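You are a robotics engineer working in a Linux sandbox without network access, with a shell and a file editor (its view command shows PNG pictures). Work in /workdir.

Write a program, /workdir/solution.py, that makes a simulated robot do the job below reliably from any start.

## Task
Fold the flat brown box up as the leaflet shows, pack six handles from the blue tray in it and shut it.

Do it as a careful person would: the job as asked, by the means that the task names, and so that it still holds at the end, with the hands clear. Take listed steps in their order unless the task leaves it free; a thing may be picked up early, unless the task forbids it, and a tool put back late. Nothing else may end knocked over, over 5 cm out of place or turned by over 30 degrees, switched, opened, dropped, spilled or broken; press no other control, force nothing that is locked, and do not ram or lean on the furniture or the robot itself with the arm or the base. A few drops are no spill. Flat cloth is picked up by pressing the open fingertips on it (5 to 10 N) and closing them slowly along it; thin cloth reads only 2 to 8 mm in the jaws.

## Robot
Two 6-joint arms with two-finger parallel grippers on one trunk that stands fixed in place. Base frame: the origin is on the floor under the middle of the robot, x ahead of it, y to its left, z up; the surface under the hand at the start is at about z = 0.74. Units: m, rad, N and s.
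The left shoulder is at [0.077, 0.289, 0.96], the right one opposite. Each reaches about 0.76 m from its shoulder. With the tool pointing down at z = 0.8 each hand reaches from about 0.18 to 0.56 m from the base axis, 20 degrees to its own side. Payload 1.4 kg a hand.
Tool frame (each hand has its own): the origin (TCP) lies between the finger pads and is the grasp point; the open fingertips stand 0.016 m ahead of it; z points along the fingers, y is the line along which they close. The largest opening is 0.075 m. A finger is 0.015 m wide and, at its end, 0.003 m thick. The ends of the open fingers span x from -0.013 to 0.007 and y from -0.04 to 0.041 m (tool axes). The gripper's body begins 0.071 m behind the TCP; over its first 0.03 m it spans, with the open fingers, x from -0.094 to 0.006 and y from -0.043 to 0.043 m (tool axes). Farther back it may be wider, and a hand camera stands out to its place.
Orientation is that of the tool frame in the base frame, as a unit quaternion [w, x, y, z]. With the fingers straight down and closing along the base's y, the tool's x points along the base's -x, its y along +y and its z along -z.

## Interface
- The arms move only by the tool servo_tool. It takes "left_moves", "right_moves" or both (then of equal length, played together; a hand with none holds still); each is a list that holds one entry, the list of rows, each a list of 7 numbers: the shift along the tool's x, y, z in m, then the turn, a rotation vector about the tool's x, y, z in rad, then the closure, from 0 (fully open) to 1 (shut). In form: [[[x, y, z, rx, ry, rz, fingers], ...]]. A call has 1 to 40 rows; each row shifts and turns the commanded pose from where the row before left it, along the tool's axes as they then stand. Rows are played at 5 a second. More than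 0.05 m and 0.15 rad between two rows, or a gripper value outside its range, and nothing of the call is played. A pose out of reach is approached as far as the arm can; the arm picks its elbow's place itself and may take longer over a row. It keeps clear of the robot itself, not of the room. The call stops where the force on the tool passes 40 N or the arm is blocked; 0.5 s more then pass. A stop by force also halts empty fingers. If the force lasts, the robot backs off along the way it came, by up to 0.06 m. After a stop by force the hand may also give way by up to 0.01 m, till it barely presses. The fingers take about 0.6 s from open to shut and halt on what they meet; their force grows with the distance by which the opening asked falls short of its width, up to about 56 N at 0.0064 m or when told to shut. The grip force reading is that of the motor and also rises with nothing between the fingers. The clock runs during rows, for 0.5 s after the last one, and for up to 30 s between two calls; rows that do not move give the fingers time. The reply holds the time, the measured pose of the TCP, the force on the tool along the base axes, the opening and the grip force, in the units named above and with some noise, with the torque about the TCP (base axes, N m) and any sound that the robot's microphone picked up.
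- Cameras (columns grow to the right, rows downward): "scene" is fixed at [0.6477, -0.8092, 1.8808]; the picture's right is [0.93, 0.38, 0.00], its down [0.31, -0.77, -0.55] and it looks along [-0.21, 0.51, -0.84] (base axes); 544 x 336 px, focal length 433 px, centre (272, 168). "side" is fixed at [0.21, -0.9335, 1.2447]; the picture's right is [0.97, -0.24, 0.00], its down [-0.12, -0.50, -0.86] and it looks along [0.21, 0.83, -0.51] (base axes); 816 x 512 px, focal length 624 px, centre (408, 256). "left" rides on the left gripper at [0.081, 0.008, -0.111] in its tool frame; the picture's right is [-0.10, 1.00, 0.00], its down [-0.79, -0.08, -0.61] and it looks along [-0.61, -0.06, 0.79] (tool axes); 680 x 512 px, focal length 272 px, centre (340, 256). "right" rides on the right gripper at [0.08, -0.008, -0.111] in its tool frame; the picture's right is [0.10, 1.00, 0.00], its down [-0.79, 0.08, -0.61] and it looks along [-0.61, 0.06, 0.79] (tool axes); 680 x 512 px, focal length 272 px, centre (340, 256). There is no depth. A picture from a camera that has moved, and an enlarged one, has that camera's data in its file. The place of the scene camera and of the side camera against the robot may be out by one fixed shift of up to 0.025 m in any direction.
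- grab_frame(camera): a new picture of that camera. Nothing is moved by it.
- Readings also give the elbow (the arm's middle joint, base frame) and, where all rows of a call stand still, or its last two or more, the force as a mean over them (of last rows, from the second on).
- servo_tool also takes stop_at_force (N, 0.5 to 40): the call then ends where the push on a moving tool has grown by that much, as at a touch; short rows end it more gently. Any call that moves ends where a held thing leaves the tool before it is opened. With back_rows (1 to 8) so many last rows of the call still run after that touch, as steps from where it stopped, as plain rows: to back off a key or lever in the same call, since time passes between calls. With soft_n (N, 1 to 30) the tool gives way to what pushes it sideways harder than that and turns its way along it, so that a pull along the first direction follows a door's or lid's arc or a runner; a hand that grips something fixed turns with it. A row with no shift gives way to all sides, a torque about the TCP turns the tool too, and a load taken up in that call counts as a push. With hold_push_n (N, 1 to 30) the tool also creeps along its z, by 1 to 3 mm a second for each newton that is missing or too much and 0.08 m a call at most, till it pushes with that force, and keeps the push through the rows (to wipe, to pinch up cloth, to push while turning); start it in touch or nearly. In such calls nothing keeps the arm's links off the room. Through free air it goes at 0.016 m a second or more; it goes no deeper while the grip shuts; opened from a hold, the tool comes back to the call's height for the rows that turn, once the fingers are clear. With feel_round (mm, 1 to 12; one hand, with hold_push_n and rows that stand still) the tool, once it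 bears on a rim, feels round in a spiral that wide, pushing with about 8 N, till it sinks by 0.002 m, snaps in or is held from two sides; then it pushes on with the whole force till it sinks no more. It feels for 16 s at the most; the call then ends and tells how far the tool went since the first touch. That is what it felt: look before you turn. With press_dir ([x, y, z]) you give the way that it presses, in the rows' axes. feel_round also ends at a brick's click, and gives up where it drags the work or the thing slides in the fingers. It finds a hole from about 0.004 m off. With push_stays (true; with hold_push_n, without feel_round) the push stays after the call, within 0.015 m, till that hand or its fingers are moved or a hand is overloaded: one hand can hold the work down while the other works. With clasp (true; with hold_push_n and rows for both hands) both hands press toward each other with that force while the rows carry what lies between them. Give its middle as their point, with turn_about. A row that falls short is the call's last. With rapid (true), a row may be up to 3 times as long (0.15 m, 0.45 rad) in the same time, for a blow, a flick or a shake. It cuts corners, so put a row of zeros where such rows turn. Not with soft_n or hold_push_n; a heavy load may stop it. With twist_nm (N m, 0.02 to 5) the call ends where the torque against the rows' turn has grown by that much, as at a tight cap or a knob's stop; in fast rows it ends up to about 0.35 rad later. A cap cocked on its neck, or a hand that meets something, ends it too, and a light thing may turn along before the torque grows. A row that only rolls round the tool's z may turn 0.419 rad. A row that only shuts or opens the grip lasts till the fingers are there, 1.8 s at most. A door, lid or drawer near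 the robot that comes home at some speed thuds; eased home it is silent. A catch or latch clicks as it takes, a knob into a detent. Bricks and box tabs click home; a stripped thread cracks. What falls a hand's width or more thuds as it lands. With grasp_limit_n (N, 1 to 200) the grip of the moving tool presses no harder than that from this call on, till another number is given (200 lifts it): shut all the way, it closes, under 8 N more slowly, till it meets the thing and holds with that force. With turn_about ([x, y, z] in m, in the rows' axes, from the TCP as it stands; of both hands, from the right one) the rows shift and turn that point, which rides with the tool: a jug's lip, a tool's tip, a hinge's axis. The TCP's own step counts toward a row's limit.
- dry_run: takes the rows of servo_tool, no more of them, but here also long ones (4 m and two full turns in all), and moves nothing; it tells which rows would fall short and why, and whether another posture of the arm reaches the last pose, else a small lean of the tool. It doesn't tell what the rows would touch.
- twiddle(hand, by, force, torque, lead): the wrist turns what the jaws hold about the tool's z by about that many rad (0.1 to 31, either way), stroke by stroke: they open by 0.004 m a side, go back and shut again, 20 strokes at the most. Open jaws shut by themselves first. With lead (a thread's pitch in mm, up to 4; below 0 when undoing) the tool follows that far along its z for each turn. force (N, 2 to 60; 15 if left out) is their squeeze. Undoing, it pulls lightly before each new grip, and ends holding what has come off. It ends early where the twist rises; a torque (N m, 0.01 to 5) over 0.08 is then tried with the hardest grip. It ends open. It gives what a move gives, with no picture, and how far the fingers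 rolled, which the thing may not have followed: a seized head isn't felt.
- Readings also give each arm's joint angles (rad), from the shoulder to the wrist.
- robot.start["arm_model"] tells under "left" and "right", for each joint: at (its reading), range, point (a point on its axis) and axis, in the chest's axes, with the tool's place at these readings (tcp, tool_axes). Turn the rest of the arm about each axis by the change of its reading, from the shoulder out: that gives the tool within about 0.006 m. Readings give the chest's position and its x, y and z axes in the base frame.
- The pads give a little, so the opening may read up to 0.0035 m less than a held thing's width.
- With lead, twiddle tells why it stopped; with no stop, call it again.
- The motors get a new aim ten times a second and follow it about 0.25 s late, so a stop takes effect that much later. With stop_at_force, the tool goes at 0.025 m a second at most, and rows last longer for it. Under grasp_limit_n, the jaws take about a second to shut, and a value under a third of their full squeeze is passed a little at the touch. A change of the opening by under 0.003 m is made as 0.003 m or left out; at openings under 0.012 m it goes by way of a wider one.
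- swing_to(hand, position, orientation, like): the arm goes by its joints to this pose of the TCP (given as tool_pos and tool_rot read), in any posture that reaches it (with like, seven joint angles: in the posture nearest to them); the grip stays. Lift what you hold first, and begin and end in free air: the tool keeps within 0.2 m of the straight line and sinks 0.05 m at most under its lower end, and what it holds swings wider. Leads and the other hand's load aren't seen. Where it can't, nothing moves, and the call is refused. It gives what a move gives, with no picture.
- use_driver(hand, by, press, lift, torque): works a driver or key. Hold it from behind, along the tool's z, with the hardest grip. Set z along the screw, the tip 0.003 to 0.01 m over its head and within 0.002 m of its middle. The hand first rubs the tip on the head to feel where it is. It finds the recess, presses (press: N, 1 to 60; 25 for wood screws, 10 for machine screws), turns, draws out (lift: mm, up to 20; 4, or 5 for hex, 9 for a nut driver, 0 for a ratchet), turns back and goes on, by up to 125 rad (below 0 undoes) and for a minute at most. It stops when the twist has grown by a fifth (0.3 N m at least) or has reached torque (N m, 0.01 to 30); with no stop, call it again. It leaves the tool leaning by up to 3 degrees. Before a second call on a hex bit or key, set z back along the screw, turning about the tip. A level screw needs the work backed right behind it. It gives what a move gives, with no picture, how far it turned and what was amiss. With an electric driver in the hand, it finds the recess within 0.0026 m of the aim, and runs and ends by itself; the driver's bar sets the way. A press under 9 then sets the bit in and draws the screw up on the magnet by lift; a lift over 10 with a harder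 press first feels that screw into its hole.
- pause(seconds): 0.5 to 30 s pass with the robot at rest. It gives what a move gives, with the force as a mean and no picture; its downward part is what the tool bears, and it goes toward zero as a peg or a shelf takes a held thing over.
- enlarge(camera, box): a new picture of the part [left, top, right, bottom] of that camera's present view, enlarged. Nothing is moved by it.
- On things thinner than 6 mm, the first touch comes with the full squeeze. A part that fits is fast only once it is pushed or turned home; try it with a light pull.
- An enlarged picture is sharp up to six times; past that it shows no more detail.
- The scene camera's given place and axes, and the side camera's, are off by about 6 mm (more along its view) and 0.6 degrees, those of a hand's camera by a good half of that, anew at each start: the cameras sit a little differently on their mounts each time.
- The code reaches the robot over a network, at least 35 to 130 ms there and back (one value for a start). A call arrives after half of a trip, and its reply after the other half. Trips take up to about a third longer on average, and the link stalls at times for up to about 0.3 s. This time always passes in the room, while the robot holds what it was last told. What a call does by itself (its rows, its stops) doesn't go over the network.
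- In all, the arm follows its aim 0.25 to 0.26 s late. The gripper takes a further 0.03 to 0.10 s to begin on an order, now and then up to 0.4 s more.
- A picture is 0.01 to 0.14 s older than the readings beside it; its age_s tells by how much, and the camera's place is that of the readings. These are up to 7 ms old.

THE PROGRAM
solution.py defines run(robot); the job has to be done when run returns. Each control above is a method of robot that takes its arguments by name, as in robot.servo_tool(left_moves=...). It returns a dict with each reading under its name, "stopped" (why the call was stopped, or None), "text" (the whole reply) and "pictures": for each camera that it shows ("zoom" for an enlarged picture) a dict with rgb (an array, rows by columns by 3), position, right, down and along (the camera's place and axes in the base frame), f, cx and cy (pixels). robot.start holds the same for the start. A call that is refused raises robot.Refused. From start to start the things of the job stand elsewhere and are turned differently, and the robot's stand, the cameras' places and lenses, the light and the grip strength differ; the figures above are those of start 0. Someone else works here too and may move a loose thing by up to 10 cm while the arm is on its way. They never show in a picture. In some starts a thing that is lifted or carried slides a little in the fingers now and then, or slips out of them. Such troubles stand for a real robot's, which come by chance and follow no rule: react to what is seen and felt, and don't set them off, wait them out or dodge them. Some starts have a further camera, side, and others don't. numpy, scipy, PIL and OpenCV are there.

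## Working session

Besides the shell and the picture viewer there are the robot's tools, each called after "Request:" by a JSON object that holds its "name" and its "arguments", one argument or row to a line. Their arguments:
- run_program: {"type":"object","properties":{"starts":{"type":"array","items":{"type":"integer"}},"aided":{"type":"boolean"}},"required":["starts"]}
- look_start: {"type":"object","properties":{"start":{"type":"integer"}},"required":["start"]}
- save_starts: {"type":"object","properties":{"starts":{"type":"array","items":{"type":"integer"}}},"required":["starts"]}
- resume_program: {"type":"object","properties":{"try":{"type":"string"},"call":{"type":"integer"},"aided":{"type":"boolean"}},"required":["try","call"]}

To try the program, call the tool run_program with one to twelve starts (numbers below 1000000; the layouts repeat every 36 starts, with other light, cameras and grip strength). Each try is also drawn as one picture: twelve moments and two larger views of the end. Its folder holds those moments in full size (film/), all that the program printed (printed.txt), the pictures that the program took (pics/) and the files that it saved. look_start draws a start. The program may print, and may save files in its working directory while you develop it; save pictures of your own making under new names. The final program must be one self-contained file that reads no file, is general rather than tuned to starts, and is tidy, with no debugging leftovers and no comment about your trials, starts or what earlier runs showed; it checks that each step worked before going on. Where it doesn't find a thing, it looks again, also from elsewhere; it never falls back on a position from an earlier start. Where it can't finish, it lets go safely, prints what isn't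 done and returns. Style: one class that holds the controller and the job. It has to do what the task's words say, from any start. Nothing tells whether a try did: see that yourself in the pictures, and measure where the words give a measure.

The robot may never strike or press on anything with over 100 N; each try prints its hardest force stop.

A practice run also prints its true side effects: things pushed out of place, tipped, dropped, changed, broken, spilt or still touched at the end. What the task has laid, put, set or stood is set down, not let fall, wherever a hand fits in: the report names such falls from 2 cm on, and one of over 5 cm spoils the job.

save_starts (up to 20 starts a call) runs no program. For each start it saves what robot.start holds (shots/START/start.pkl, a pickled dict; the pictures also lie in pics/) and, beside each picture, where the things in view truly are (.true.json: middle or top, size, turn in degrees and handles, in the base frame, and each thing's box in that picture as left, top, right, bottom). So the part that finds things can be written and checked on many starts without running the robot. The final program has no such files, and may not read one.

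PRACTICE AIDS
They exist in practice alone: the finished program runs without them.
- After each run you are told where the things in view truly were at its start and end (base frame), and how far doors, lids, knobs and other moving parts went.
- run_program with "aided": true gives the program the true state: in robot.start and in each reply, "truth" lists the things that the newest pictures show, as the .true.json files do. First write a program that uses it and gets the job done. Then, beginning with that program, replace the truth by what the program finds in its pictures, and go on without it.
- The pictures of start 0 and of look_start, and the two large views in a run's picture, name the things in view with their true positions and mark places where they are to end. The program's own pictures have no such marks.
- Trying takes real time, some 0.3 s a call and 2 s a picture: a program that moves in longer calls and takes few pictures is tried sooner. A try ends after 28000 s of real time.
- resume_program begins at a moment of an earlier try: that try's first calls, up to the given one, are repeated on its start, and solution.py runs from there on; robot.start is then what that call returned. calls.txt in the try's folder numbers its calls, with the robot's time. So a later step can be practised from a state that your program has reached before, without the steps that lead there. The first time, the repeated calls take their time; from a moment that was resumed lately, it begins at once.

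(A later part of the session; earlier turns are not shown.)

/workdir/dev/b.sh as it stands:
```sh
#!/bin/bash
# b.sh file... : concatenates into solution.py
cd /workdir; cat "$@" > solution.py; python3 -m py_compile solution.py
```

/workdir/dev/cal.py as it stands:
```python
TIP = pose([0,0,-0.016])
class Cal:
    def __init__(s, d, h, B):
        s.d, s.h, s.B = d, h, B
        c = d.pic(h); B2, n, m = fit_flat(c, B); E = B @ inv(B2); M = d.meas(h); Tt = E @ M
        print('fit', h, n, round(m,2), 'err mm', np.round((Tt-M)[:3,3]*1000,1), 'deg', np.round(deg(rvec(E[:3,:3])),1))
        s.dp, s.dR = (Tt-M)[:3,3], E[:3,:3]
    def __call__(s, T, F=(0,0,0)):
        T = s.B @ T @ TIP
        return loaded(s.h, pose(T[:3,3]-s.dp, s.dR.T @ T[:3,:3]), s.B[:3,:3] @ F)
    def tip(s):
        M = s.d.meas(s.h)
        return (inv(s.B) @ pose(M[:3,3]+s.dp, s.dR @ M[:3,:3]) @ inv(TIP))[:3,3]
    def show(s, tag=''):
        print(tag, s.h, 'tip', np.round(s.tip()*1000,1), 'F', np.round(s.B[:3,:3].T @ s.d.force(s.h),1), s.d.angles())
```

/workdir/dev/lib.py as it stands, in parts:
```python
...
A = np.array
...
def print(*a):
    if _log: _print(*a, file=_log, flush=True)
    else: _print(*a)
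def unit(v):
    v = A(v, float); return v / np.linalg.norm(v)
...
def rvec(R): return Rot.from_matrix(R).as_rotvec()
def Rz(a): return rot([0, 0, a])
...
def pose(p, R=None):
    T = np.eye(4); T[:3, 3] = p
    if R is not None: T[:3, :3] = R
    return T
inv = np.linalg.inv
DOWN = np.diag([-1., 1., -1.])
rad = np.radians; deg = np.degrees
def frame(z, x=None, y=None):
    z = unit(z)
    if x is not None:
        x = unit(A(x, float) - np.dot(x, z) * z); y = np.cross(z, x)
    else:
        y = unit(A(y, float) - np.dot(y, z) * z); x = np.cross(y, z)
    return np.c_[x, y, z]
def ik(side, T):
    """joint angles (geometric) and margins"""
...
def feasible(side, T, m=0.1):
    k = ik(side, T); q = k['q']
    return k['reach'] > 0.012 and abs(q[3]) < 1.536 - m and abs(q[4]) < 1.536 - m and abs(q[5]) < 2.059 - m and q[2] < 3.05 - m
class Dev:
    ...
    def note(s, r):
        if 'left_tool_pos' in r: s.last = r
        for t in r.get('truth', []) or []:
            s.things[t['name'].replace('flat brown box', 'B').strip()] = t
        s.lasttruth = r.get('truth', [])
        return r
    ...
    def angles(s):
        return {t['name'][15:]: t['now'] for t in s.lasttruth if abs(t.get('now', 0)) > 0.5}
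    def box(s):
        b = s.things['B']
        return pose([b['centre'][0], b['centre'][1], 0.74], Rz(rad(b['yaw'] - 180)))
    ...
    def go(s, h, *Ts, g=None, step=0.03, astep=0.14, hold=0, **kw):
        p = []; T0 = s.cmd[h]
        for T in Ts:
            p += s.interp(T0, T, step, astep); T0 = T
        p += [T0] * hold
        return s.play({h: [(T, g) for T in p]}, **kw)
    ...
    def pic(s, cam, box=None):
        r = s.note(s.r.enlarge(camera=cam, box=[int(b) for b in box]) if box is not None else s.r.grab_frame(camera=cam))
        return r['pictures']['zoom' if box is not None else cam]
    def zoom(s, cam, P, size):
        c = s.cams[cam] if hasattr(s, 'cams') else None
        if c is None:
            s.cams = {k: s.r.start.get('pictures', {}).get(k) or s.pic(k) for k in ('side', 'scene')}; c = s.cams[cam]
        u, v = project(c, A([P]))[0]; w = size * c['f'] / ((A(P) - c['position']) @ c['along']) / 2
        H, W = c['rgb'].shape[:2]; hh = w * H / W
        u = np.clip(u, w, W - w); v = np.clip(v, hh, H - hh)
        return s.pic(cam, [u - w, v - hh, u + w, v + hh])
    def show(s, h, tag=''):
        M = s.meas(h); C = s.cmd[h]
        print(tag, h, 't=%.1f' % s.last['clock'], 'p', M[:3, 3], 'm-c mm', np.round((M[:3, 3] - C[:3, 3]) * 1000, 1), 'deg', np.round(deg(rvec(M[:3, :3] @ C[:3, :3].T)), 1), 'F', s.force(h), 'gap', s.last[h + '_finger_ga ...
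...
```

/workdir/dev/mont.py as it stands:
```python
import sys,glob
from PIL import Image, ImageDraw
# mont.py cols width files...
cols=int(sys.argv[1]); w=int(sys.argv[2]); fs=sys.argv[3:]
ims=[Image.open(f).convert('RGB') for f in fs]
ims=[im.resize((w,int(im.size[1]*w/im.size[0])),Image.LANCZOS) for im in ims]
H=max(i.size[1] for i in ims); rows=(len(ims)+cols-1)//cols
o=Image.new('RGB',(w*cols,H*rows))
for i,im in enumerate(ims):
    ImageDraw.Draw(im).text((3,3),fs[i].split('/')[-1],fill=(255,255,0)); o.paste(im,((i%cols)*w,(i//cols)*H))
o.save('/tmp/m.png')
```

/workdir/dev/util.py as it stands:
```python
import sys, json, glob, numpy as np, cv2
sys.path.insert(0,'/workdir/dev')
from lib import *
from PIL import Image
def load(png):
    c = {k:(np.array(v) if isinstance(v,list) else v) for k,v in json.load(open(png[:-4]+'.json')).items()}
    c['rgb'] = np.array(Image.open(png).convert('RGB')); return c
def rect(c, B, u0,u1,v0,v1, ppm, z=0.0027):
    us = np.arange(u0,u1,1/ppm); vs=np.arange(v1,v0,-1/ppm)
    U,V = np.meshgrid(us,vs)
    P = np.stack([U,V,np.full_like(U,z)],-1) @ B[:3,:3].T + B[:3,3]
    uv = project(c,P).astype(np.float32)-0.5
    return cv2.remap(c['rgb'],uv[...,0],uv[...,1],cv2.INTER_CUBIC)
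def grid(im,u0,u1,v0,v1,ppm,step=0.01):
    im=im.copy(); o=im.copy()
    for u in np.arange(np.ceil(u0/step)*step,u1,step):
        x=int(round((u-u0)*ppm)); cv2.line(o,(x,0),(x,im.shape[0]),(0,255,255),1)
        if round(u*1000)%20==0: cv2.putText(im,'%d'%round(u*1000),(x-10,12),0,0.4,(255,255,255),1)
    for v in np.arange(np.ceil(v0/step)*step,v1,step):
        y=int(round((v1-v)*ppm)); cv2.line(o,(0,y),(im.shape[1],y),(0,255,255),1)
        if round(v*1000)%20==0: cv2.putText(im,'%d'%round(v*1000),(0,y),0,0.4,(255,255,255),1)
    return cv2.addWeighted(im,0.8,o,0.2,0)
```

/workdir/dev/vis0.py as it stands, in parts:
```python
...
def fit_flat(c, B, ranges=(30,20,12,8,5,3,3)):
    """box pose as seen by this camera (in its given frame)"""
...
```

```bash
cd /workdir && d=$(ls -d runs/* | tail -1); python3 dev/mont.py 3 450 $d/pics/*zoom.png; cut -c1-200 $d/log.txt
```

```text
[-0.6582  1.0468  1.4256 -0.0063 -0.2572  1.8203] 0.08796873190512688
NOTE ['left hand out of reach, approached as far as the arm can: row 19 (row 19: the arm would meet the other arm; short by 0.005 m and 0.017 rad)']
fit left 207 0.3 err mm [-1.8 -3.6  1. ] deg [-0.  -1.5  0.8]
NOTE ['left hand out of reach, approached as far as the arm can: row 1 (row 1: the arm would meet the other arm; short by 0.006 m and 0.017 rad)']
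 left tip [-19.2 119.6 137. ] F [ 1.6 -0.4  1.3] {}
--- 0 12 5
NOTE ['right hand out of reach, approached as far as the arm can: row 1 (row 1: the arm would meet the other arm; short by 0.009 m and 0.122 rad)']
fit right 117 0.13 err mm [-0.2  8.4 -5.5] deg [-1.4 -2.7  1.9]
NOTE ['right hand out of reach, approached as far as the arm can: row 1 (row 1: the arm would meet the other arm; short by 0.005 m and 0.035 rad)']
touch right tip [-169.2  -31.2   79. ] F [-0.2  0.4  0. ] {}
NOTE ['right hand out of reach, approached as far as the arm can: row 1 (row 1: the arm would meet the other arm; short by 0.004 m and 0.07 rad)']
push right tip [-169.2  -31.2   -0.5] F [-0.2  0.3 -0.2] {}
NOTE ['right hand out of reach, approached as far as the arm can: row 7 (row 7: the arm would meet the other arm; short by 0.004 m and 0.035 rad)']
(0, 0) right tip [-168.7  -31.6   -0.6] F [-1.2 -0.3  0.4] {}
NOTE ['right hand out of reach, approached as far as the arm can: row 2 (row 2: the arm would meet the other arm; short by 0.004 m and 0.035 rad)']
(1, 0.002) right tip [-168.7  -31.6   -0.6] F [0.  0.  0.4] {}
NOTE ['right hand out of reach, approached as far as the arm can: row 1 (row 1: the arm would meet the other arm; short by 0.003 m and 0.035 rad)']
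(1.5, 0.006) right tip [-168.7  -31.6   -0.6] F [-0.4  1.1  0.9] {}
(1.5, 0.012) right tip [-104.7  -15.7   21.7] F [1.3 1.4 0. ] {}
{}
NOTE ['right hand out of reach, approached as far as the arm can: row 7 (row 7: the arm would meet the other arm; short by 0.012 m and 0.0 rad)']
{}
--- 0 25 5
NOTE ['right hand out of reach, approached as far as the arm can: row 1 (row 1: the arm would meet the other arm; short by 0.013 m and 0.122 rad)']
fit right 78 0.1 err mm [-5.3  6.4  2.5] deg [-2.  -2.4  1.3]
NOTE ['right hand out of reach, approached as far as the arm can: row 1 (row 1: the arm would meet the other arm; short by 0.005 m and 0.017 rad)']
touch right tip [-132.3  -24.2   91.4] F [-0.4  0.3  0.3] {}
NOTE ['right hand out of reach, approached as far as the arm can: row 1 (row 1: the arm would meet the other arm; short by 0.004 m and 0.122 rad)']
push right tip [-132.3  -24.2   -1.2] F [ 0.2 -0.2  0.8] {}
NOTE ['right hand out of reach, approached as far as the arm can: row 1 (row 1: the arm would meet the other arm; short by 0.003 m and 0.07 rad)']
(0, 0) right tip [-132.4  -24.2   -1.2] F [-0.6  0.5  0.1] {}
(1, 0.002) right tip [-107.9  -11.7   16.1] F [ 1.7  1.4 -0.2] {}
(1.5, 0.006) right tip [-106.7  -11.5   20.7] F [-0.6 -0.9 -1.1] {}
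(1.5, 0.012) right tip [-106.9  -11.9   26.3] F [ 0.8  0.6 -1.1] {}
{}
NOTE ['right hand out of reach, approached as far as the arm can: row 4 (row 4: the arm would meet the other arm; short by 0.003 m and 0.105 rad)']
{}
--- 0.03 15 5
NOTE ['right hand out of reach, approached as far as the arm can: row 3 (row 3: the arm would meet the other arm; short by 0.017 m and 0.035 rad)']
fit right 115 0.17 err mm [-3.2  5.7  0.3] deg [-1.7 -2.2  1.2]
NOTE ['right hand out of reach, approached as far as the arm can: row 2 (row 2: the arm would meet the other arm; short by 0.005 m and 0.0 rad)']
touch right tip [-125.2  -16.7   95.4] F [-0.6  0.2 -0.3] {}
push right tip [-97.7 -14.6   7.4] F [-0.8 -0.6  0.3] {}
(0, 0) right tip [-95.7 -15.9   9.4] F [-1.7 -1.2 -0.5] {}
(1, 0.002) right tip [-94.7 -16.7  11.7] F [-1.2 -0.9 -1.2] {}
(1.5, 0.006) right tip [-92.7 -17.3  18.3] F [-0.2 -0.4 -1. ] {}
(1.5, 0.012) right tip [-93.4 -18.3  22.7] F [-0.7 -1.3 -2.1] {}
{}
NOTE ['right hand out of reach, approached as far as the arm can: row 2 (row 2: the arm would meet the other arm; short by 0.003 m and 0.14 rad)']
{}
--- 0.03 30 5
fit right 126 0.18 err mm [-3.   7.9 -0.3] deg [-1.8 -2.3  0.4]
touch right tip [-134.5  -22.5    1.5] F [-0.5 -0.3  0.4] {}
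push right tip [-103.5  -13.5   17.4] F [-0.9 -0.2 -0.4] {}
(0, 0) right tip [-97.1 -10.4  22.6] F [-0.4 -0.9 -0.6] {}
NOTE ['right hand out of reach, approached as far as the arm can: row 1 (row 1: the arm would meet the other arm; short by 0.003 m and 0.0 rad)']
(1, 0.002) right tip [-97.1 -10.4  22.6] F [-1.  -0.4 -0.5] {}
NOTE ['right hand out of reach, approached as far as the arm can: row 2 (row 2: the arm would meet the other arm; short by 0.003 m and 0.0 rad)']
(1.5, 0.006) right tip [-97.  -10.4  22.7] F [-0.7 -0.3 -1. ] {}
(1.5, 0.012) right tip [-97.  -10.3  22.7] F [ 0.3 -0.1 -0.4] {}
{}
NOTE ['right hand out of reach, approached as far as the arm can: row 1 (row 1: the arm would meet the other arm; short by 0.002 m and 0.122 rad)']
{}
--- 0.03 45 5
fit right 149 0.16 err mm [-16.4   3.3  -0.4] deg [-1.7 -2.3  1.5]
touch right tip [-134.8  -21.2    4.6] F [-0.9 -0.4  2.4] {}
push right tip [-132.6  -21.8   10.9] F [-10.6  -0.5   7.8] {}
(0, 0) right tip [-132.3  -21.7   11.2] F [-11.8   0.6   5.3] {}
(1, 0.002) right tip [-132.2  -21.7   11.4] F [-10.2   0.9   2.3] {}
(1.5, 0.006) right tip [-104.8   -7.8   36.7] F [ 0.1  0.9 -1.2] {}
(1.5, 0.012) right tip [-101.7   -7.8   43.8] F [ 0.5  0.8 -1.2] {}
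{}
NOTE ['right hand out of reach, approached as far as the arm can: row 2 (row 2: the arm would meet the other arm; short by 0.001 m and 0.07 rad)']
{}
--- 0.03 60 5
fit right 149 0.14 err mm [-16.3   1.8  -0.9] deg [-1.4 -2.1  1. ]
touch right tip [-138.1  -22.8    3. ] F [-0.6 -0.3  0. ] {}
push right tip [-134.8  -21.1   13.1] F [-12.8  -0.3   5.2] {}
(0, 0) right tip [-134.7  -21.1   13.3] F [-12.7   0.1   5.4] {}
(1, 0.002) right tip [-134.6  -21.    13.6] F [-10.2   0.7  -0. ] {}
(1.5, 0.006) right tip [-134.8  -20.6   13.9] F [-7.3  0.7 -2. ] {}
(1.5, 0.012) right tip [-134.5  -20.7   14. ] F [-5.9  1.7 -6.5] {}
{}
NOTE ['right hand out of reach, approached as far as the arm can: row 5 (row 5: the arm would meet the other arm; short by 0.003 m and 0.14 rad)']
{}
```

View /tmp/m.png

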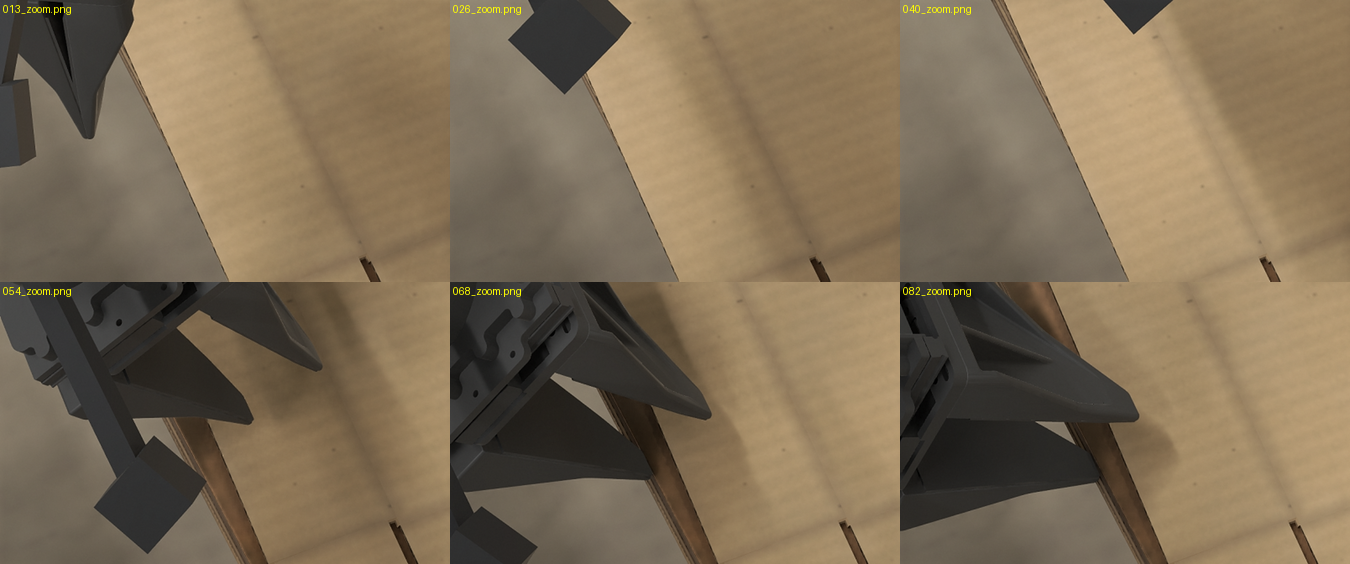

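```bash
cd /workdir && python3 - <<'E'
import sys; sys.path.insert(0,'/workdir/dev')
from util import *
exec(open('dev/vis0.py').read())
ims=[]
for s in range(20):
    d=pickle.load(open(f'shots/{s}/start.pkl','rb'))
    b=[t for f in glob.glob(f'shots/{s}/pics/*.true.json') for t in json.load(open(f))['things'] if t['name']=='flat brown box'][0]
    B=pose([b['centre'][0],b['centre'][1],0.74],Rz(rad(b['yaw']-180)))
    c=d['pictures']['right']; B2,n,m=fit_flat(c,B)
    r=(0.1,0.9,-0.75,0.45,450)
    im=rect(c,B2@inv(B),*r,z=0.74)
    im=grid(im,*r,step=0.1); cv2.putText(im,str(s),(300,50),0,1,(255,255,0),2)
    ims.append(im[:540,:360])
ims.append(ims[0]*0)
Image.fromarray(np.vstack([np.hstack(ims[i:i+7]) for i in (0,7,14)])).resize((2016,1296)).save('/tmp/m.png')
E
```

```text
(no output)
```

View /tmp/m.png

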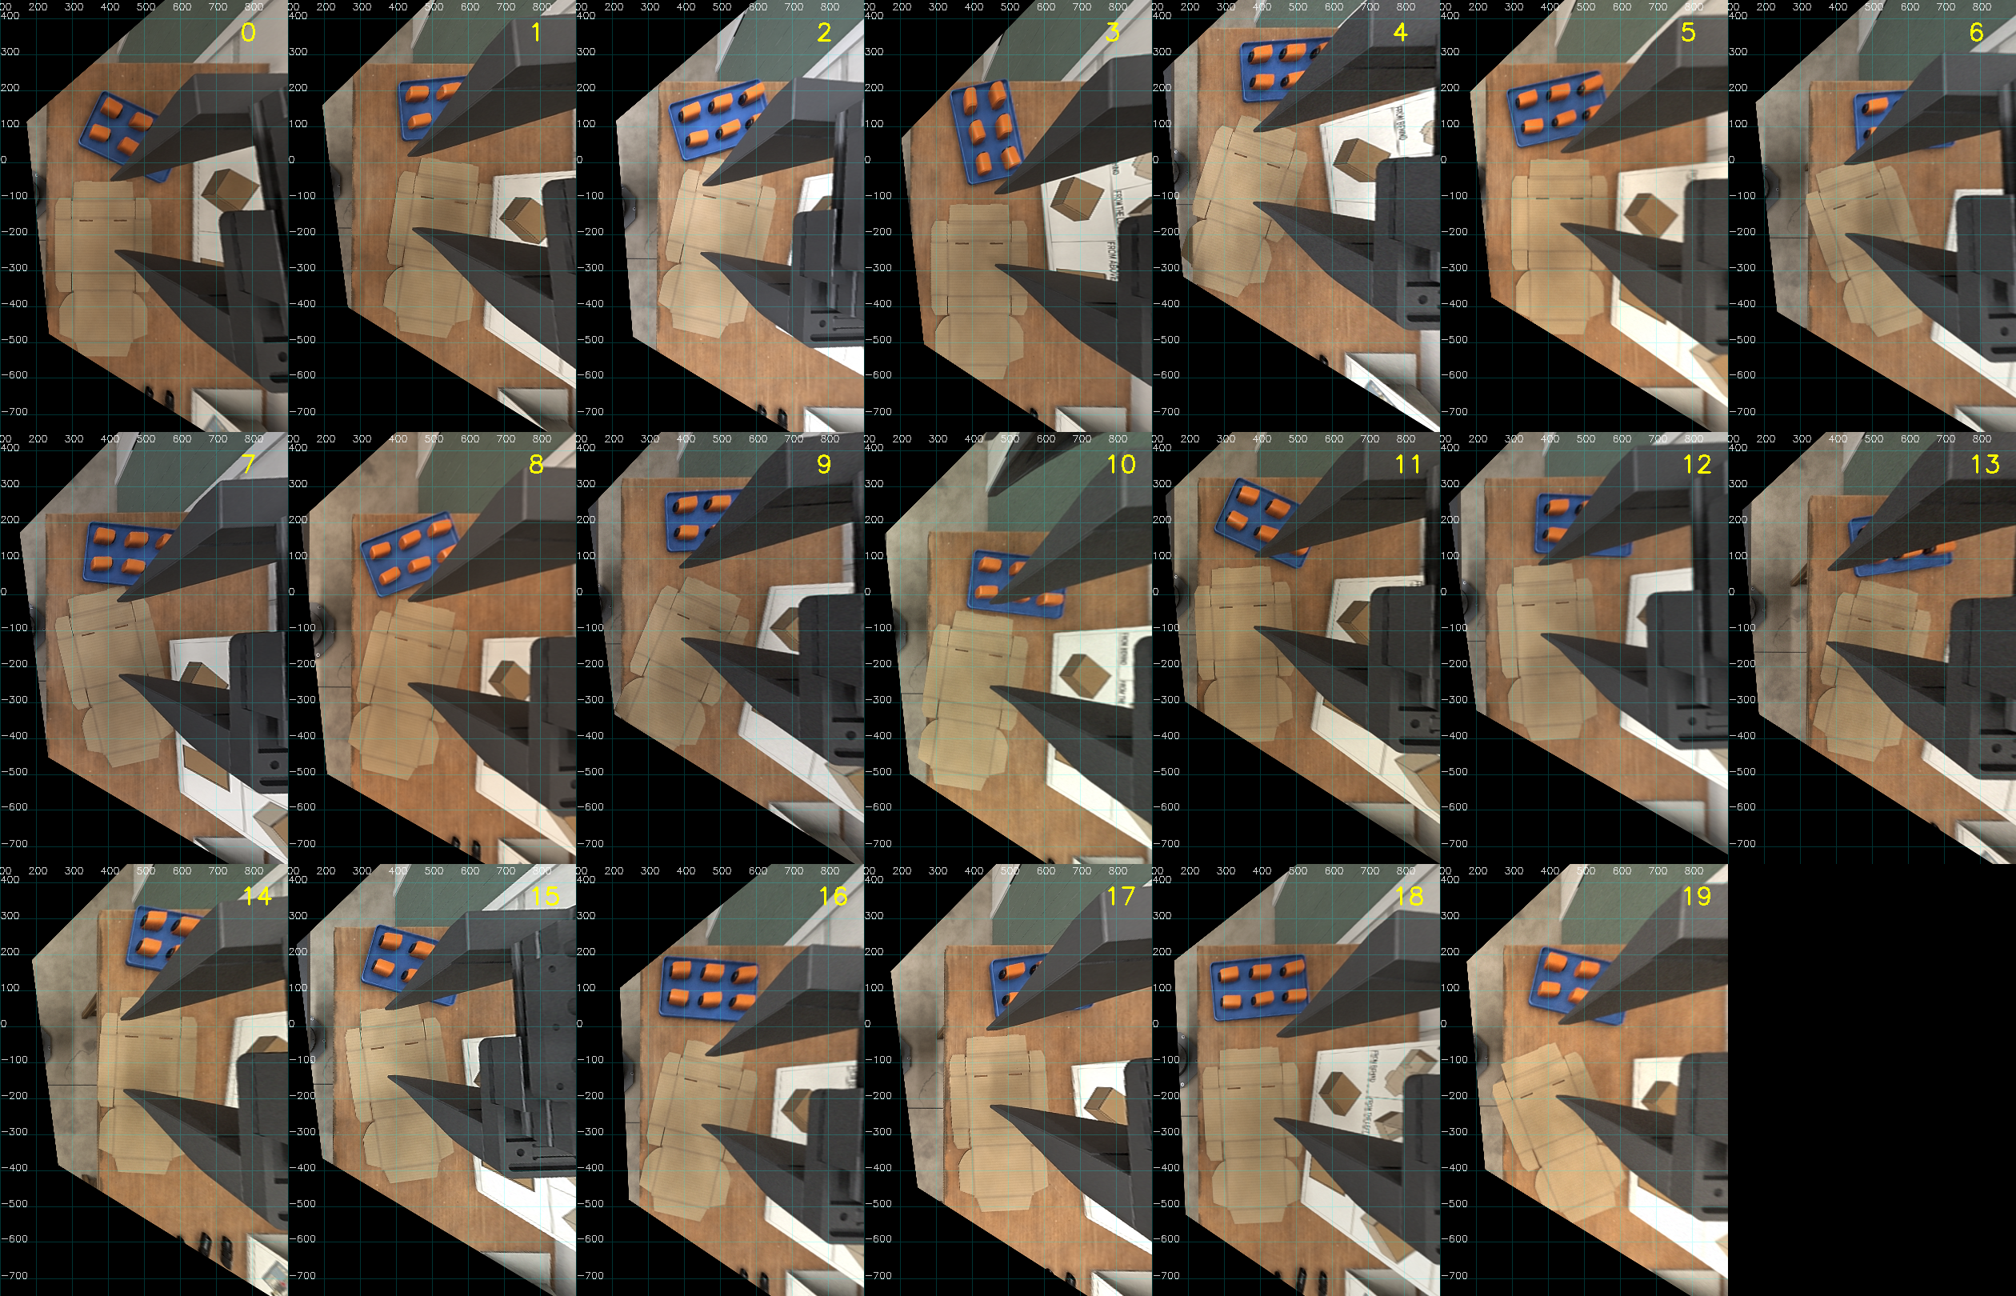

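```bash
cd /workdir && cat > dev/e3.py <<'E'
import re
def run(robot):
    d = Dev(robot); rng = np.random.default_rng(1); out = []
    def rnd(side, p):
        while True:
            t = rng.uniform(0, 0.9); a = rng.uniform(0, 6.3); b = rng.uniform(0, 6.3)
            T = pose(p, frame([np.sin(t)*np.cos(a), np.sin(t)*np.sin(a), -np.cos(t)], x=[np.cos(b), np.sin(b), 0]))
            if feasible(side, T, 0.2) and ik(side, T)['reach'] > 0.04 and (T[:3,2][1] * (1 if side=='left' else -1) < 0.2): return T
    def probe(Ts):
        rows = []; T0 = d.cmd['right']
        for T in Ts:
            D = inv(T0) @ T; rows.append([float(v) for v in (*D[:3,3], *rvec(D[:3,:3]), 1)]); T0 = T
        r = robot.dry_run(right_moves=[rows]); out.append((d.cmd['left'].copy(), Ts, r['text']))
    d.go('right', pose([0.36,-0.42,0.9], DOWN), g=1)
    d.go('left', pose([0.36,0.3,0.9], DOWN), g=1)
    for i in range(30):
        T = rnd('right', [0.42, rng.uniform(-0.5,-0.1), rng.uniform(0.74,0.9)])
        probe([pose(T[:3,3]+[-0.008*k,0,0], T[:3,:3]) for k in range(40)])
    for j in range(8):
        d.go('left', rnd('left', [0.42, -0.02, 0.88]), hold=1)
        for i in range(14):
            e = rng.uniform(-1,1,3)*[0.1,0,0.04]
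            T = rnd('right', A([0.40,-0.2,0.88])+e)
            probe([pose(T[:3,3]+[0,-0.08+0.007*k,0], T[:3,:3]) for k in range(40)])
    pickle.dump(out, open('probe.pkl','wb'))
E
dev/b.sh dev/lib.py dev/e3.py
```

```text
(no output)
```

Request:
{"name": "run_program", "arguments": {
  "starts": [14]
}}

```text
start 14: the program ran to its end; ended at 42 s after 152 calls; force stops 0; side effects: none; picture: runs/011_start14/film.png
truly, at the start (base frame, m): flat brown box middle [0.506, -0.101, 0.741], turned 177.0 degrees; handle middle [0.675, 0.244, 0.757], turned -93.0 degrees; flat brown box inside top [0.506, -0.103, 0.743], turned 177.0 degrees; handle middle [0.592, 0.26, 0.757], turned -104.0 degrees; handle middle [0.495, 0.205, 0.757], turned -107.0 degrees; handle middle [0.508, 0.276, 0.757], turned -97.0 degrees; handle middle [0.578, 0.189, 0.757], turned -96.0 degrees; handle middle [0.662, 0.173, 0.757], turned -103.0 degrees; flat brown box right side middle [0.395, -0.095, 0.741], turned to 0.0 degrees (shut 90.0, open 0.0); flat brown box right front ear middle [0.401, 0.007, 0.741], turned to -0.0 degrees (shut 90.0, open 0.0); flat brown box right back ear middle [0.39, -0.195, 0.741], turned to 0.0 degrees (shut 90.0, open 0.0); flat brown box front wall middle [0.511, -0.001, 0.741], turned to -0.0 degrees (shut 90.0, open 0.0); flat brown box back wall middle [0.5, -0.202, 0.741], turned to -0.0 degrees (shut 90.0, open 0.0); flat brown box wall top middle [0.513, 0.027, 0.741], turned to -0.0 degrees (shut 90.0, open 0.0); flat brown box right lid wing middle [0.395, -0.295, 0.741], turned to 0.0 degrees (shut 90.0, open 0.0); flat brown box inner wall middle [0.514, 0.054, 0.741], turned to 0.0 degrees (shut 90.0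, open 0.0)
truly, at the end (base frame, m): flat brown box middle [0.506, -0.101, 0.741], turned 177.0 degrees; handle middle [0.675, 0.244, 0.757], turned -93.0 degrees; flat brown box inside top [0.506, -0.103, 0.743], turned 177.0 degrees; handle middle [0.592, 0.26, 0.757], turned -104.0 degrees; handle middle [0.495, 0.205, 0.757], turned -107.0 degrees; handle middle [0.508, 0.276, 0.757], turned -97.0 degrees; handle middle [0.578, 0.189, 0.757], turned -96.0 degrees; handle middle [0.662, 0.173, 0.757], turned -103.0 degrees; flat brown box right front ear middle [0.401, 0.007, 0.741], turned to -0.0 degrees (shut 90.0, open 0.0); flat brown box right side middle [0.395, -0.095, 0.741], turned to 0.0 degrees (shut 90.0, open 0.0); flat brown box front wall middle [0.511, -0.001, 0.741], turned to -0.0 degrees (shut 90.0, open 0.0); flat brown box wall top middle [0.513, 0.027, 0.741], turned to -0.0 degrees (shut 90.0, open 0.0); flat brown box inner wall middle [0.514, 0.054, 0.741], turned to 0.0 degrees (shut 90.0, open 0.0); flat brown box right lid wing middle [0.395, -0.295, 0.741], turned to 0.0 degrees (shut 90.0, open 0.0); flat brown box lid flap middle [0.49, -0.388, 0.741], turned to 0.0 degrees (shut 90.0, open 0.0); flat brown box right back ear middle [0.39, -0.195, 0.741], turned to 0.0 degrees (shut 90.0, open 0.0)
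truly, parts that move: flat brown box right side turns from 90 (shut) to 0 (open) degrees: 0 at the start, 0 to 0 on the way, 0 at the end; flat brown box right front ear turns from 90 (shut) to 0 (open) degrees: -0 at the start, -0 to -0 on the way, -0 at the end; flat brown box right back ear turns from 90 (shut) to 0 (open) degrees: 0 at the start, 0 to 0 on the way, 0 at the end; flat brown box front wall turns from 90 (shut) to 0 (open) degrees: -0 at the start, -0 to -0 on the way, -0 at the end; flat brown box back wall turns from 90 (shut) to 0 (open) degrees: -0 at the start, -0 to -0 on the way, -0 at the end; flat brown box wall top turns from 90 (shut) to 0 (open) degrees: -0 at the start, -0 to -0 on the way, -0 at the end; flat brown box right lid wing turns from 90 (shut) to 0 (open) degrees: 0 at the start, 0 to 0 on the way, 0 at the end; flat brown box inner wall turns from 90 (shut) to 0 (open) degrees: 0 at the start, 0 to 0 on the way, 0 at the end
```

```bash
cd /workdir && d=$(ls -d runs/* | tail -1); cut -c1-200 $d/log.txt; python3 - $d <<'E'
import pickle,sys
o=pickle.load(open(sys.argv[1]+'/probe.pkl','rb'))
for k in o[:4]+o[30:35]: print(k[2][:330])
E
```

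```text
NOTE ['left hand out of reach, approached as far as the arm can: row 4 (row 4: joint 4 at its end (1 is at the shoulder); short by 0.001 m and 0.07 rad)']
NOTE ['left hand out of reach, approached as far as the arm can: row 1 (row 1: joint 4 at its end (1 is at the shoulder); short by 0.002 m and 0.07 rad)']
right hand would fall short: row 32, 33, 34, 35, 36, 37, 38, 39, 40 (row 32: the arm would meet the robot's body; short by 0.008 m and 0.0 rad; no clear posture reaches the last pose from here)
right hand would fall short: row 33, 34, 35, 36, 37, 38, 39, 40 (row 33: the arm would meet the robot's body; short by 0.007 m and 0.0 rad; no clear posture reaches the last pose from here)
right hand would fall short: row 33, 34, 35, 36, 37, 38, 39, 40 (row 33: the arm would meet the robot's body; short by 0.009 m and 0.0 rad; no clear posture reaches the last pose from here)
right hand would fall short: row 14, 15, 16, 17, 18, 19, 20, 21, 22, 23, 24, 25, 26, 27, 28, 29, 30, 31, 32, 33, 34, 35, 36, 37, 38, 39, 40 (row 14: the arm would meet the robot's body; short by 0.006 m and 0.0 rad; no clear posture reaches the last pose from here)
right hand would fall short: row 14, 15, 16, 17, 18, 19, 20, 21, 22, 23, 24, 25, 26, 27, 28, 29, 30, 31, 32, 33, 34, 35, 36, 37, 38, 39, 40 (row 14: the arm would meet the other arm; short by 0.007 m and 0.0 rad; no clear posture reaches the last pose from here; it does with the tool turned by [0.192, -0.489, 0.017] rad about th
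every row is in reach
right hand would fall short: row 35, 36, 37, 38, 39, 40 (row 35: the arm would meet the other arm; short by 0.009 m and 0.0 rad; no clear posture reaches the last pose from here; it does with the tool turned by [0.524, -0.017, 0.0] rad about the base axes)
right hand would fall short: row 23, 24, 25, 26, 27, 28, 29, 30, 31, 32, 33, 34, 35, 36, 37, 38, 39, 40 (row 23: the arm would meet the other arm; short by 0.004 m and 0.0 rad; no clear posture reaches the last pose from here)
right hand would fall short: row 23, 24, 25, 26, 27, 28, 29, 30, 31, 32, 33, 34, 35, 36, 37, 38, 39, 40 (row 23: the arm would meet the other arm; short by 0.007 m and 0.0 rad; no clear posture reaches the last pose from here; it does with the tool turned by [-0.087, -0.471, -0.209] rad about the base axes)
```

```bash
cd /workdir && cat >> dev/lib.py <<'E'
HAND = A([  # x y z r in the tool frame
 (0,0,.008,.007),(-.004,0,-.008,.011),(-.008,0,-.028,.017),(-.035,0,-.03,.014),(-.012,0,-.05,.025),(-.045,0,-.05,.022),(-.078,0,-.052,.017),
 (-.012,.025,-.075,.02),(-.012,-.025,-.075,.02),(-.045,.025,-.075,.02),(-.045,-.025,-.075,.02),(-.078,.025,-.078,.02),(-.078,-.025,-.078,.02),
 (-.044,0,-.11,.034),(-.044,0,-.145,.034),(-.044,0,-.178,.034),(.02,0,-.118,.01),(.05,0,-.115,.01),(.08,0,-.111,.02)])
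def spheres(side, T, k=None):
    k = k or ik(side, T); _, S, E, P, W, _ = k['pts']; ax = k['J'][3:, 4]
    out = [np.c_[HAND[:, :3] @ T[:3, :3].T + T[:3, 3], HAND[:, 3]]]
    l = unit(W - P); f = unit(P - E); up = np.cross(f, k['J'][3:, 3])
    out.append([[*(W + 0.05 * ax), .035], [*(P + 0.045 * ax + 0.02 * l), .03], [*P, .04]])
    out.append([[*(E + (P - E) * t + up * 0.058 * (1 - t)), .035] for t in np.linspace(0, .85, 6)])
    out.append([[*(S + (E - S) * t), .042] for t in np.linspace(0.4, 1, 4)])
    return np.vstack(out)
def clearance(a, b):
    D = np.linalg.norm(a[:, None, :3] - b[None, :, :3], axis=2) - a[:, None, 3] - b[None, :, 3]
    return D.min(), np.unravel_index(D.argmin(), D.shape)
E
python3 - <<'E'
import sys,re; sys.path.insert(0,'/workdir/dev')
from util import *
o=pickle.load(open('runs/011_start14/probe.pkl','rb'))
rows=[];body=[]
for L,Ts,t in o:
    m=re.search(r'\(row (\d+): ([^;]*); short by ([\d.]+)',t)
    if not m: continue
    i=int(m[1])-1
    if i==0: continue
    T=Ts[i-1].copy(); 
    if 'other arm' in m[2]:
        c,p=clearance(spheres('left',L),spheres('right',T)); rows.append((round(c*1000),int(p[0]),int(p[1])))
    elif 'body' in m[2]:
        s=spheres('right',T)[:22]; body.append((T,s))
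print(sorted(rows))
from scipy.optimize import least_squares
def dist(p,s):
    q=np.c_[s[:,0]-p[0], np.maximum(s[:,2]-p[2],p[1]-s[:,2]), abs(s[:,1])-p[3]]
    return (np.linalg.norm(np.maximum(q,0),axis=1)+np.minimum(q.max(1),0)-s[:,3])
f=least_squares(lambda p:[dist(p,s).min()-0.02 for T,s in body],[0.12,0.85,0.92,0.45],loss='soft_l1',f_scale=0.005); print(f.x)
print([(round(dist(f.x,s).min()*1000),int(dist(f.x,s).argmin())) for T,s in body])
print(ik('right',pose([0.4,-0.3,0.8],DOWN))['J'][3:].T)
E
```

```text
[(-32, 13, 11), (-30, 5, 6), (-30, 11, 11), (-29, 8, 11), (-27, 6, 7), (-26, 6, 5), (-25, 12, 11), (-23, 6, 9), (-23, 11, 11), (-21, 12, 11), (-21, 18, 13), (-20, 11, 6), (-19, 11, 5), (-19, 18, 13), (-18, 12, 5), (-18, 18, 14), (-17, 8, 7), (-17, 18, 11), (-14, 8, 11), (-14, 10, 2), (-14, 18, 13), (-14, 18, 13), (-13, 8, 6), (-13, 18, 13), (-12, 8, 6), (-12, 10, 2), (-12, 18, 14), (-11, 10, 7), (-9, 10, 12), (-9, 13, 6), (-9, 18, 19), (-8, 4, 5), (-8, 16, 18), (-7, 18, 18), (-6, 6, 12), (-5, 1, 9), (-5, 16, 18), (-4, 2, 0), (-4, 18, 7), (-4, 18, 13), (-1, 8, 6), (-1, 18, 19), (1, 10, 12), (1, 18, 11), (2, 18, 19), (3, 19, 16), (5, 6, 19), (6, 10, 9), (6, 19, 18), (8, 8, 7), (12, 12, 19), (27, 8, 11)]
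[0.1468 0.4737 0.8498 0.4301]
[(41, 0), (21, 0), (20, 1), (24, 18), (24, 18), (19, 0), (14, 18), (30, 0), (11, 4), (20, 1), (1, 18), (24, 0), (97, 18), (21, 8), (21, 8), (7, 0), (10, 8), (11, 18), (21, 4), (20, 3), (17, 4), (12, 10), (17, 4), (20, 0), (23, 0), (27, 18)]
[[ 0.  0.  1.]
 [-0.  1.  0.]
 [-0.  1.  0.]
 [-0.  1.  0.]
 [ 1. -0.  0.]
 [ 0.  0. -1.]]
```

```bash
cd /workdir && cat > dev/e4.py <<'E'
def run(robot):
    d = Dev(robot); B = d.box()
    R0 = Rz(0.5)@DOWN
    P = lambda u,v,z: pose([u,v,z], R0)
    d.go('right', B@P(0,-0.05,0.05)@TIP, g=0.3, hold=2); cr = Cal(d,'right',B)
    d.go('right', cr(P(0,-0.05,0.008)), cr(P(0,-0.05,0.002),[0,0,-4]), hold=2, step=0.01); cr.show('press')
    d.go('right', cr(P(-0.04,-0.05,0.002),[-1.5,0,-4]), cr(P(-0.04,-0.05,0.002),[0,0,-4]), hold=1, step=0.005); cr.show('dragged')
    d.go('right', cr(P(-0.04,-0.05,0.002)), cr(P(-0.04,-0.05,0.1)), step=0.02)
    d.pic('right'); B = d.box(); print(d.things['B'])
    al = rad(25)
    def W(phi, r):
        phi = rad(phi); e = A([-np.cos(phi),0,np.sin(phi)])
        return pose(A([-0.0865,0.0,0.0013])+r*e, frame(-e*np.cos(al)+A([0,np.sin(al),0]), x=[0,-1,0]))
    for a in (35,90,130): print(ik('right', B@W(a,0.02)@TIP)['q'], ik('right', B@W(a,0.02)@TIP)['reach'])
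    Z = (B@[-0.09,0,0.02,1])[:3]
    d.go('right', B@W(35,0.08)@TIP, g=0, hold=2); cr = Cal(d,'right',B)
    d.go('right', cr(W(35,0.02)), hold=1, step=0.015); d.zoom('side', Z, 0.35); cr.show('in')
    a0 = 35
    for a1 in (35,60,90,110,130):
        d.go('right', cr(W(a0,0.02)), g=0.5); d.go('right', cr(W(a0,0.02)), g=1, hold=3); cr.show('shut')
        d.go('right', *[cr(W(a,0.02),[0,0,-1.5]) for a in np.linspace(a0,a1,6)], hold=2); d.zoom('side', Z, 0.35); cr.show(a1); print(d.things['B'], d.last['right_torque'])
        a0 = max(35, a1-25)
        d.go('right', cr(W(a0,0.02)), g=0.2, hold=3); cr.show('open'); print(d.things['B'])
    d.go('right', cr(W(90,0.02)), cr(W(90,0.1)), hold=1); d.zoom('side', Z, 0.35); cr.show('away')
    for k in range(3): d.note(robot.pause(seconds=3)); print(d.angles())
E
dev/b.sh dev/lib.py dev/vis0.py dev/cal.py dev/e4.py
```

```text
(no output)
```

Request:
{"name": "run_program", "arguments": {
  "starts": [14],
  "aided": true
}}

```text
start 14: the program ran to its end; ended at 67 s after 40 calls; force stops 0; side effects: none; picture: runs/012_start14/film.png
truly, at the start (base frame, m): flat brown box middle [0.506, -0.101, 0.741], turned 177.0 degrees; handle middle [0.675, 0.244, 0.757], turned -93.0 degrees; flat brown box inside top [0.506, -0.103, 0.743], turned 177.0 degrees; handle middle [0.592, 0.26, 0.757], turned -104.0 degrees; handle middle [0.495, 0.205, 0.757], turned -107.0 degrees; handle middle [0.508, 0.276, 0.757], turned -97.0 degrees; handle middle [0.578, 0.189, 0.757], turned -96.0 degrees; handle middle [0.662, 0.173, 0.757], turned -103.0 degrees; flat brown box right side middle [0.395, -0.095, 0.741], turned to 0.0 degrees (shut 90.0, open 0.0); flat brown box right front ear middle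 [0.401, 0.007, 0.741], turned to -0.0 degrees (shut 90.0, open 0.0); flat brown box right back ear middle [0.39, -0.195, 0.741], turned to 0.0 degrees (shut 90.0, open 0.0); flat brown box front wall middle [0.511, -0.001, 0.741], turned to -0.0 degrees (shut 90.0, open 0.0); flat brown box back wall middle [0.5, -0.202, 0.741], turned to -0.0 degrees (shut 90.0, open 0.0); flat brown box wall top middle [0.513, 0.027, 0.741], turned to -0.0 degrees (shut 90.0, open 0.0); flat brown box right lid wing middle [0.395, -0.295, 0.741], turned to 0.0 degrees (shut 90.0, open 0.0); flat brown box inner wall middle [0.514, 0.054, 0.741], turned to 0.0 degrees (shut 90.0, open 0.0)
truly, at the end (base frame, m): flat brown box middle [0.581, -0.115, 0.742], turned 173.0 degrees; handle middle [0.675, 0.244, 0.757], turned -93.0 degrees; flat brown box inside top [0.581, -0.117, 0.743], turned 173.0 degrees; handle middle [0.592, 0.26, 0.757], turned -104.0 degrees; handle middle [0.495, 0.205, 0.757], turned -107.0 degrees; handle middle [0.508, 0.276, 0.757], turned -97.0 degrees; handle middle [0.578, 0.189, 0.757], turned -96.0 degrees; handle middle [0.662, 0.173, 0.757], turned -103.0 degrees; flat brown box right side middle [0.472, -0.102, 0.749], turned to 17.2 degrees (shut 90.0, open 0.0); flat brown box right back ear middle [0.46, -0.201, 0.749], turned to 0.0 degrees (shut 90.0, open 0.0); flat brown box right front ear middle [0.484, 0.0, 0.749], turned to -0.0 degrees (shut 90.0, open 0.0); flat brown box back wall middle [0.569, -0.215, 0.741], turned to 0.0 degrees (shut 90.0, open 0.0); flat brown box right lid wing middle [0.457, -0.301, 0.742], turned to 0.0 degrees (shut 90.0, open 0.0); flat brown box front wall middle [0.593, -0.015, 0.742], turned to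 -0.0 degrees (shut 90.0, open 0.0); flat brown box wall top middle [0.596, 0.012, 0.741], turned to 0.0 degrees (shut 90.0, open 0.0); flat brown box inner wall middle [0.599, 0.039, 0.742], turned to 0.0 degrees (shut 90.0, open 0.0)
truly, parts that move: flat brown box right side turns from 90 (shut) to 0 (open) degrees: 0 at the start, 0 to 50.9 on the way, 17.2 at the end; flat brown box right front ear turns from 90 (shut) to 0 (open) degrees: -0 at the start, -0 to -0 on the way, -0 at the end; flat brown box right back ear turns from 90 (shut) to 0 (open) degrees: 0 at the start, 0 to 0.1 on the way, 0 at the end; flat brown box front wall turns from 90 (shut) to 0 (open) degrees: -0 at the start, -0 to 0.3 on the way, -0 at the end; flat brown box back wall turns from 90 (shut) to 0 (open) degrees: -0 at the start, -0.3 to 0.7 on the way, 0 at the end; flat brown box wall top turns from 90 (shut) to 0 (open) degrees: -0 at the start, -0 to -0 on the way, 0 at the end; flat brown box right lid wing turns from 90 (shut) to 0 (open) degrees: 0 at the start, 0 to 0 on the way, 0 at the end; flat brown box inner wall turns from 90 (shut) to 0 (open) degrees: 0 at the start, 0 to 0 on the way, 0 at the end
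```

```bash
cd /workdir && d=$(ls -d runs/* | tail -1); python3 dev/mont.py 4 450 $d/pics/*zoom.png; cut -c1-200 $d/log.txt | sed "s/'name': 'flat brown box', //; s/'size': [^]]*], //"
```

```text
fit right 135 0.25 err mm [ 0.4  9.8 -2.2] deg [-1.7 -1.5  1.8]
press right tip [ -2.4 -48.4   1. ] F [-2.4 -0.3  4.5] {}
dragged right tip [-32.1 -49.    1.3] F [4.8 1.  3.1] {}
{'centre': [0.487, -0.102, 0.742], 'yaw': 177.0, 'tilt': 0, 'foot_top_z': [0.74, 0.743]}
[ 0.792   0.769   2.6975 -1.3246 -0.2778 -1.1087] 0.34265782484677887
[ 0.4541  0.5905  1.9172  0.4115  0.3785 -1.0215] 0.1709429061906408
[ 0.3254  1.4339  0.5116  1.703   0.6532 -1.207 ] 0.0047349312294158175
fit right 108 0.15 err mm [-4.   5.2  1.2] deg [-1.3 -2.3 -1.3]
in right tip [-102.1    0.9   14.2] F [-0.2 -0.4  0.4] {}
shut right tip [-96.6   5.2  22. ] F [-0.8  0.2  0.4] {'right side': 30.6, 'back wall': 0.7}
35 right tip [-98.9   3.6  18.1] F [0.5 0.7 1.7] {'right side': 32.7}
{'centre': [0.509, -0.102, 0.742], 'yaw': 176.0, 'tilt': 0, 'foot_top_z': [0.74, 0.744]} [0.05, -0.23, 0.06]
open right tip [-95.8   3.1  23.8] F [-0.7 -0.2  1. ] {'right side': 13.8}
{'centre': [0.511, -0.104, 0.742], 'yaw': 177.0, 'tilt': 0, 'foot_top_z': [0.74, 0.743]}
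shut right tip [-98.5   2.9  18.1] F [ 0.2  0.2 -0.1] {'right side': 29.4}
60 right tip [-83.2   4.9  31.9] F [-1.  -0.5  2.7] {'right side': 50.9}
{'centre': [0.523, -0.101, 0.741], 'yaw': 176.0, 'tilt': 0, 'foot_top_z': [0.74, 0.743]} [0.03, -0.33, -0.07]
open right tip [-101.8    0.2   14.3] F [ 0.7 -0.1  1.1] {'right side': 22.5}
{'centre': [0.529, -0.104, 0.742], 'yaw': 176.0, 'tilt': 0, 'foot_top_z': [0.74, 0.743]}
shut right tip [-108.    -1.8    7.9] F [-0.6 -0.1  0.1] {'right side': 22.5}
90 right tip [-90.9  -2.5  19.3] F [-1.6 -0.5  0.7] {'right side': 21.1}
{'centre': [0.535, -0.105, 0.741], 'yaw': 176.0, 'tilt': 0, 'foot_top_z': [0.74, 0.743]} [-0.03, 0.04, -0.04]
open right tip [-94.5  -0.5  17.8] F [ 1.4  0.6 -1.2] {'right side': 19.6}
{'centre': [0.565, -0.112, 0.742], 'yaw': 173.0, 'tilt': 0, 'foot_top_z': [0.74, 0.743]}
shut right tip [-95.5  -1.3  18. ] F [ 0.1  0.1 -0.8] {'right side': 19.6}
110 right tip [-79.   -1.5  18.4] F [-2.9 -0.7  0.9] {'right side': 19.6}
{'centre': [0.565, -0.112, 0.742], 'yaw': 173.0, 'tilt': 0, 'foot_top_z': [0.74, 0.743]} [0.0, 0.01, 0.01]
open right tip [-87.4  -0.5  19.3] F [ 1.8  0.7 -1.3] {'right side': 16.8}
{'centre': [0.579, -0.115, 0.742], 'yaw': 173.0, 'tilt': 0, 'foot_top_z': [0.74, 0.743]}
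shut right tip [-88.5  -1.1  19.9] F [ 0.9 -0.1 -0.6] {'right side': 16.8}
NOTE ['right hand out of reach, approached as far as the arm can: row 11 (row 11: joint 4 at its end (1 is at the shoulder); short by 0.004 m and 0.07 rad)']
130 right tip [-73.8  -0.7  12.9] F [-1.1 -0.6  0.5] {'right side': 16.8}
{'centre': [0.579, -0.115, 0.742], 'yaw': 173.0, 'tilt': 0, 'foot_top_z': [0.74, 0.743]} [-0.04, 0.02, -0.02]
open right tip [-83.9  -2.6  16.8] F [ 2.4  0.6 -0.8] {'right side': 17.1}
{'centre': [0.581, -0.115, 0.741], 'yaw': 173.0, 'tilt': 0, 'foot_top_z': [0.74, 0.743]}
away right tip [-89.4  -3.6  98. ] F [ 2.1  0.3 -0.5] {'right side': 17.2}
{'right side': 17.2}
{'right side': 17.2}
{'right side': 17.2}
```

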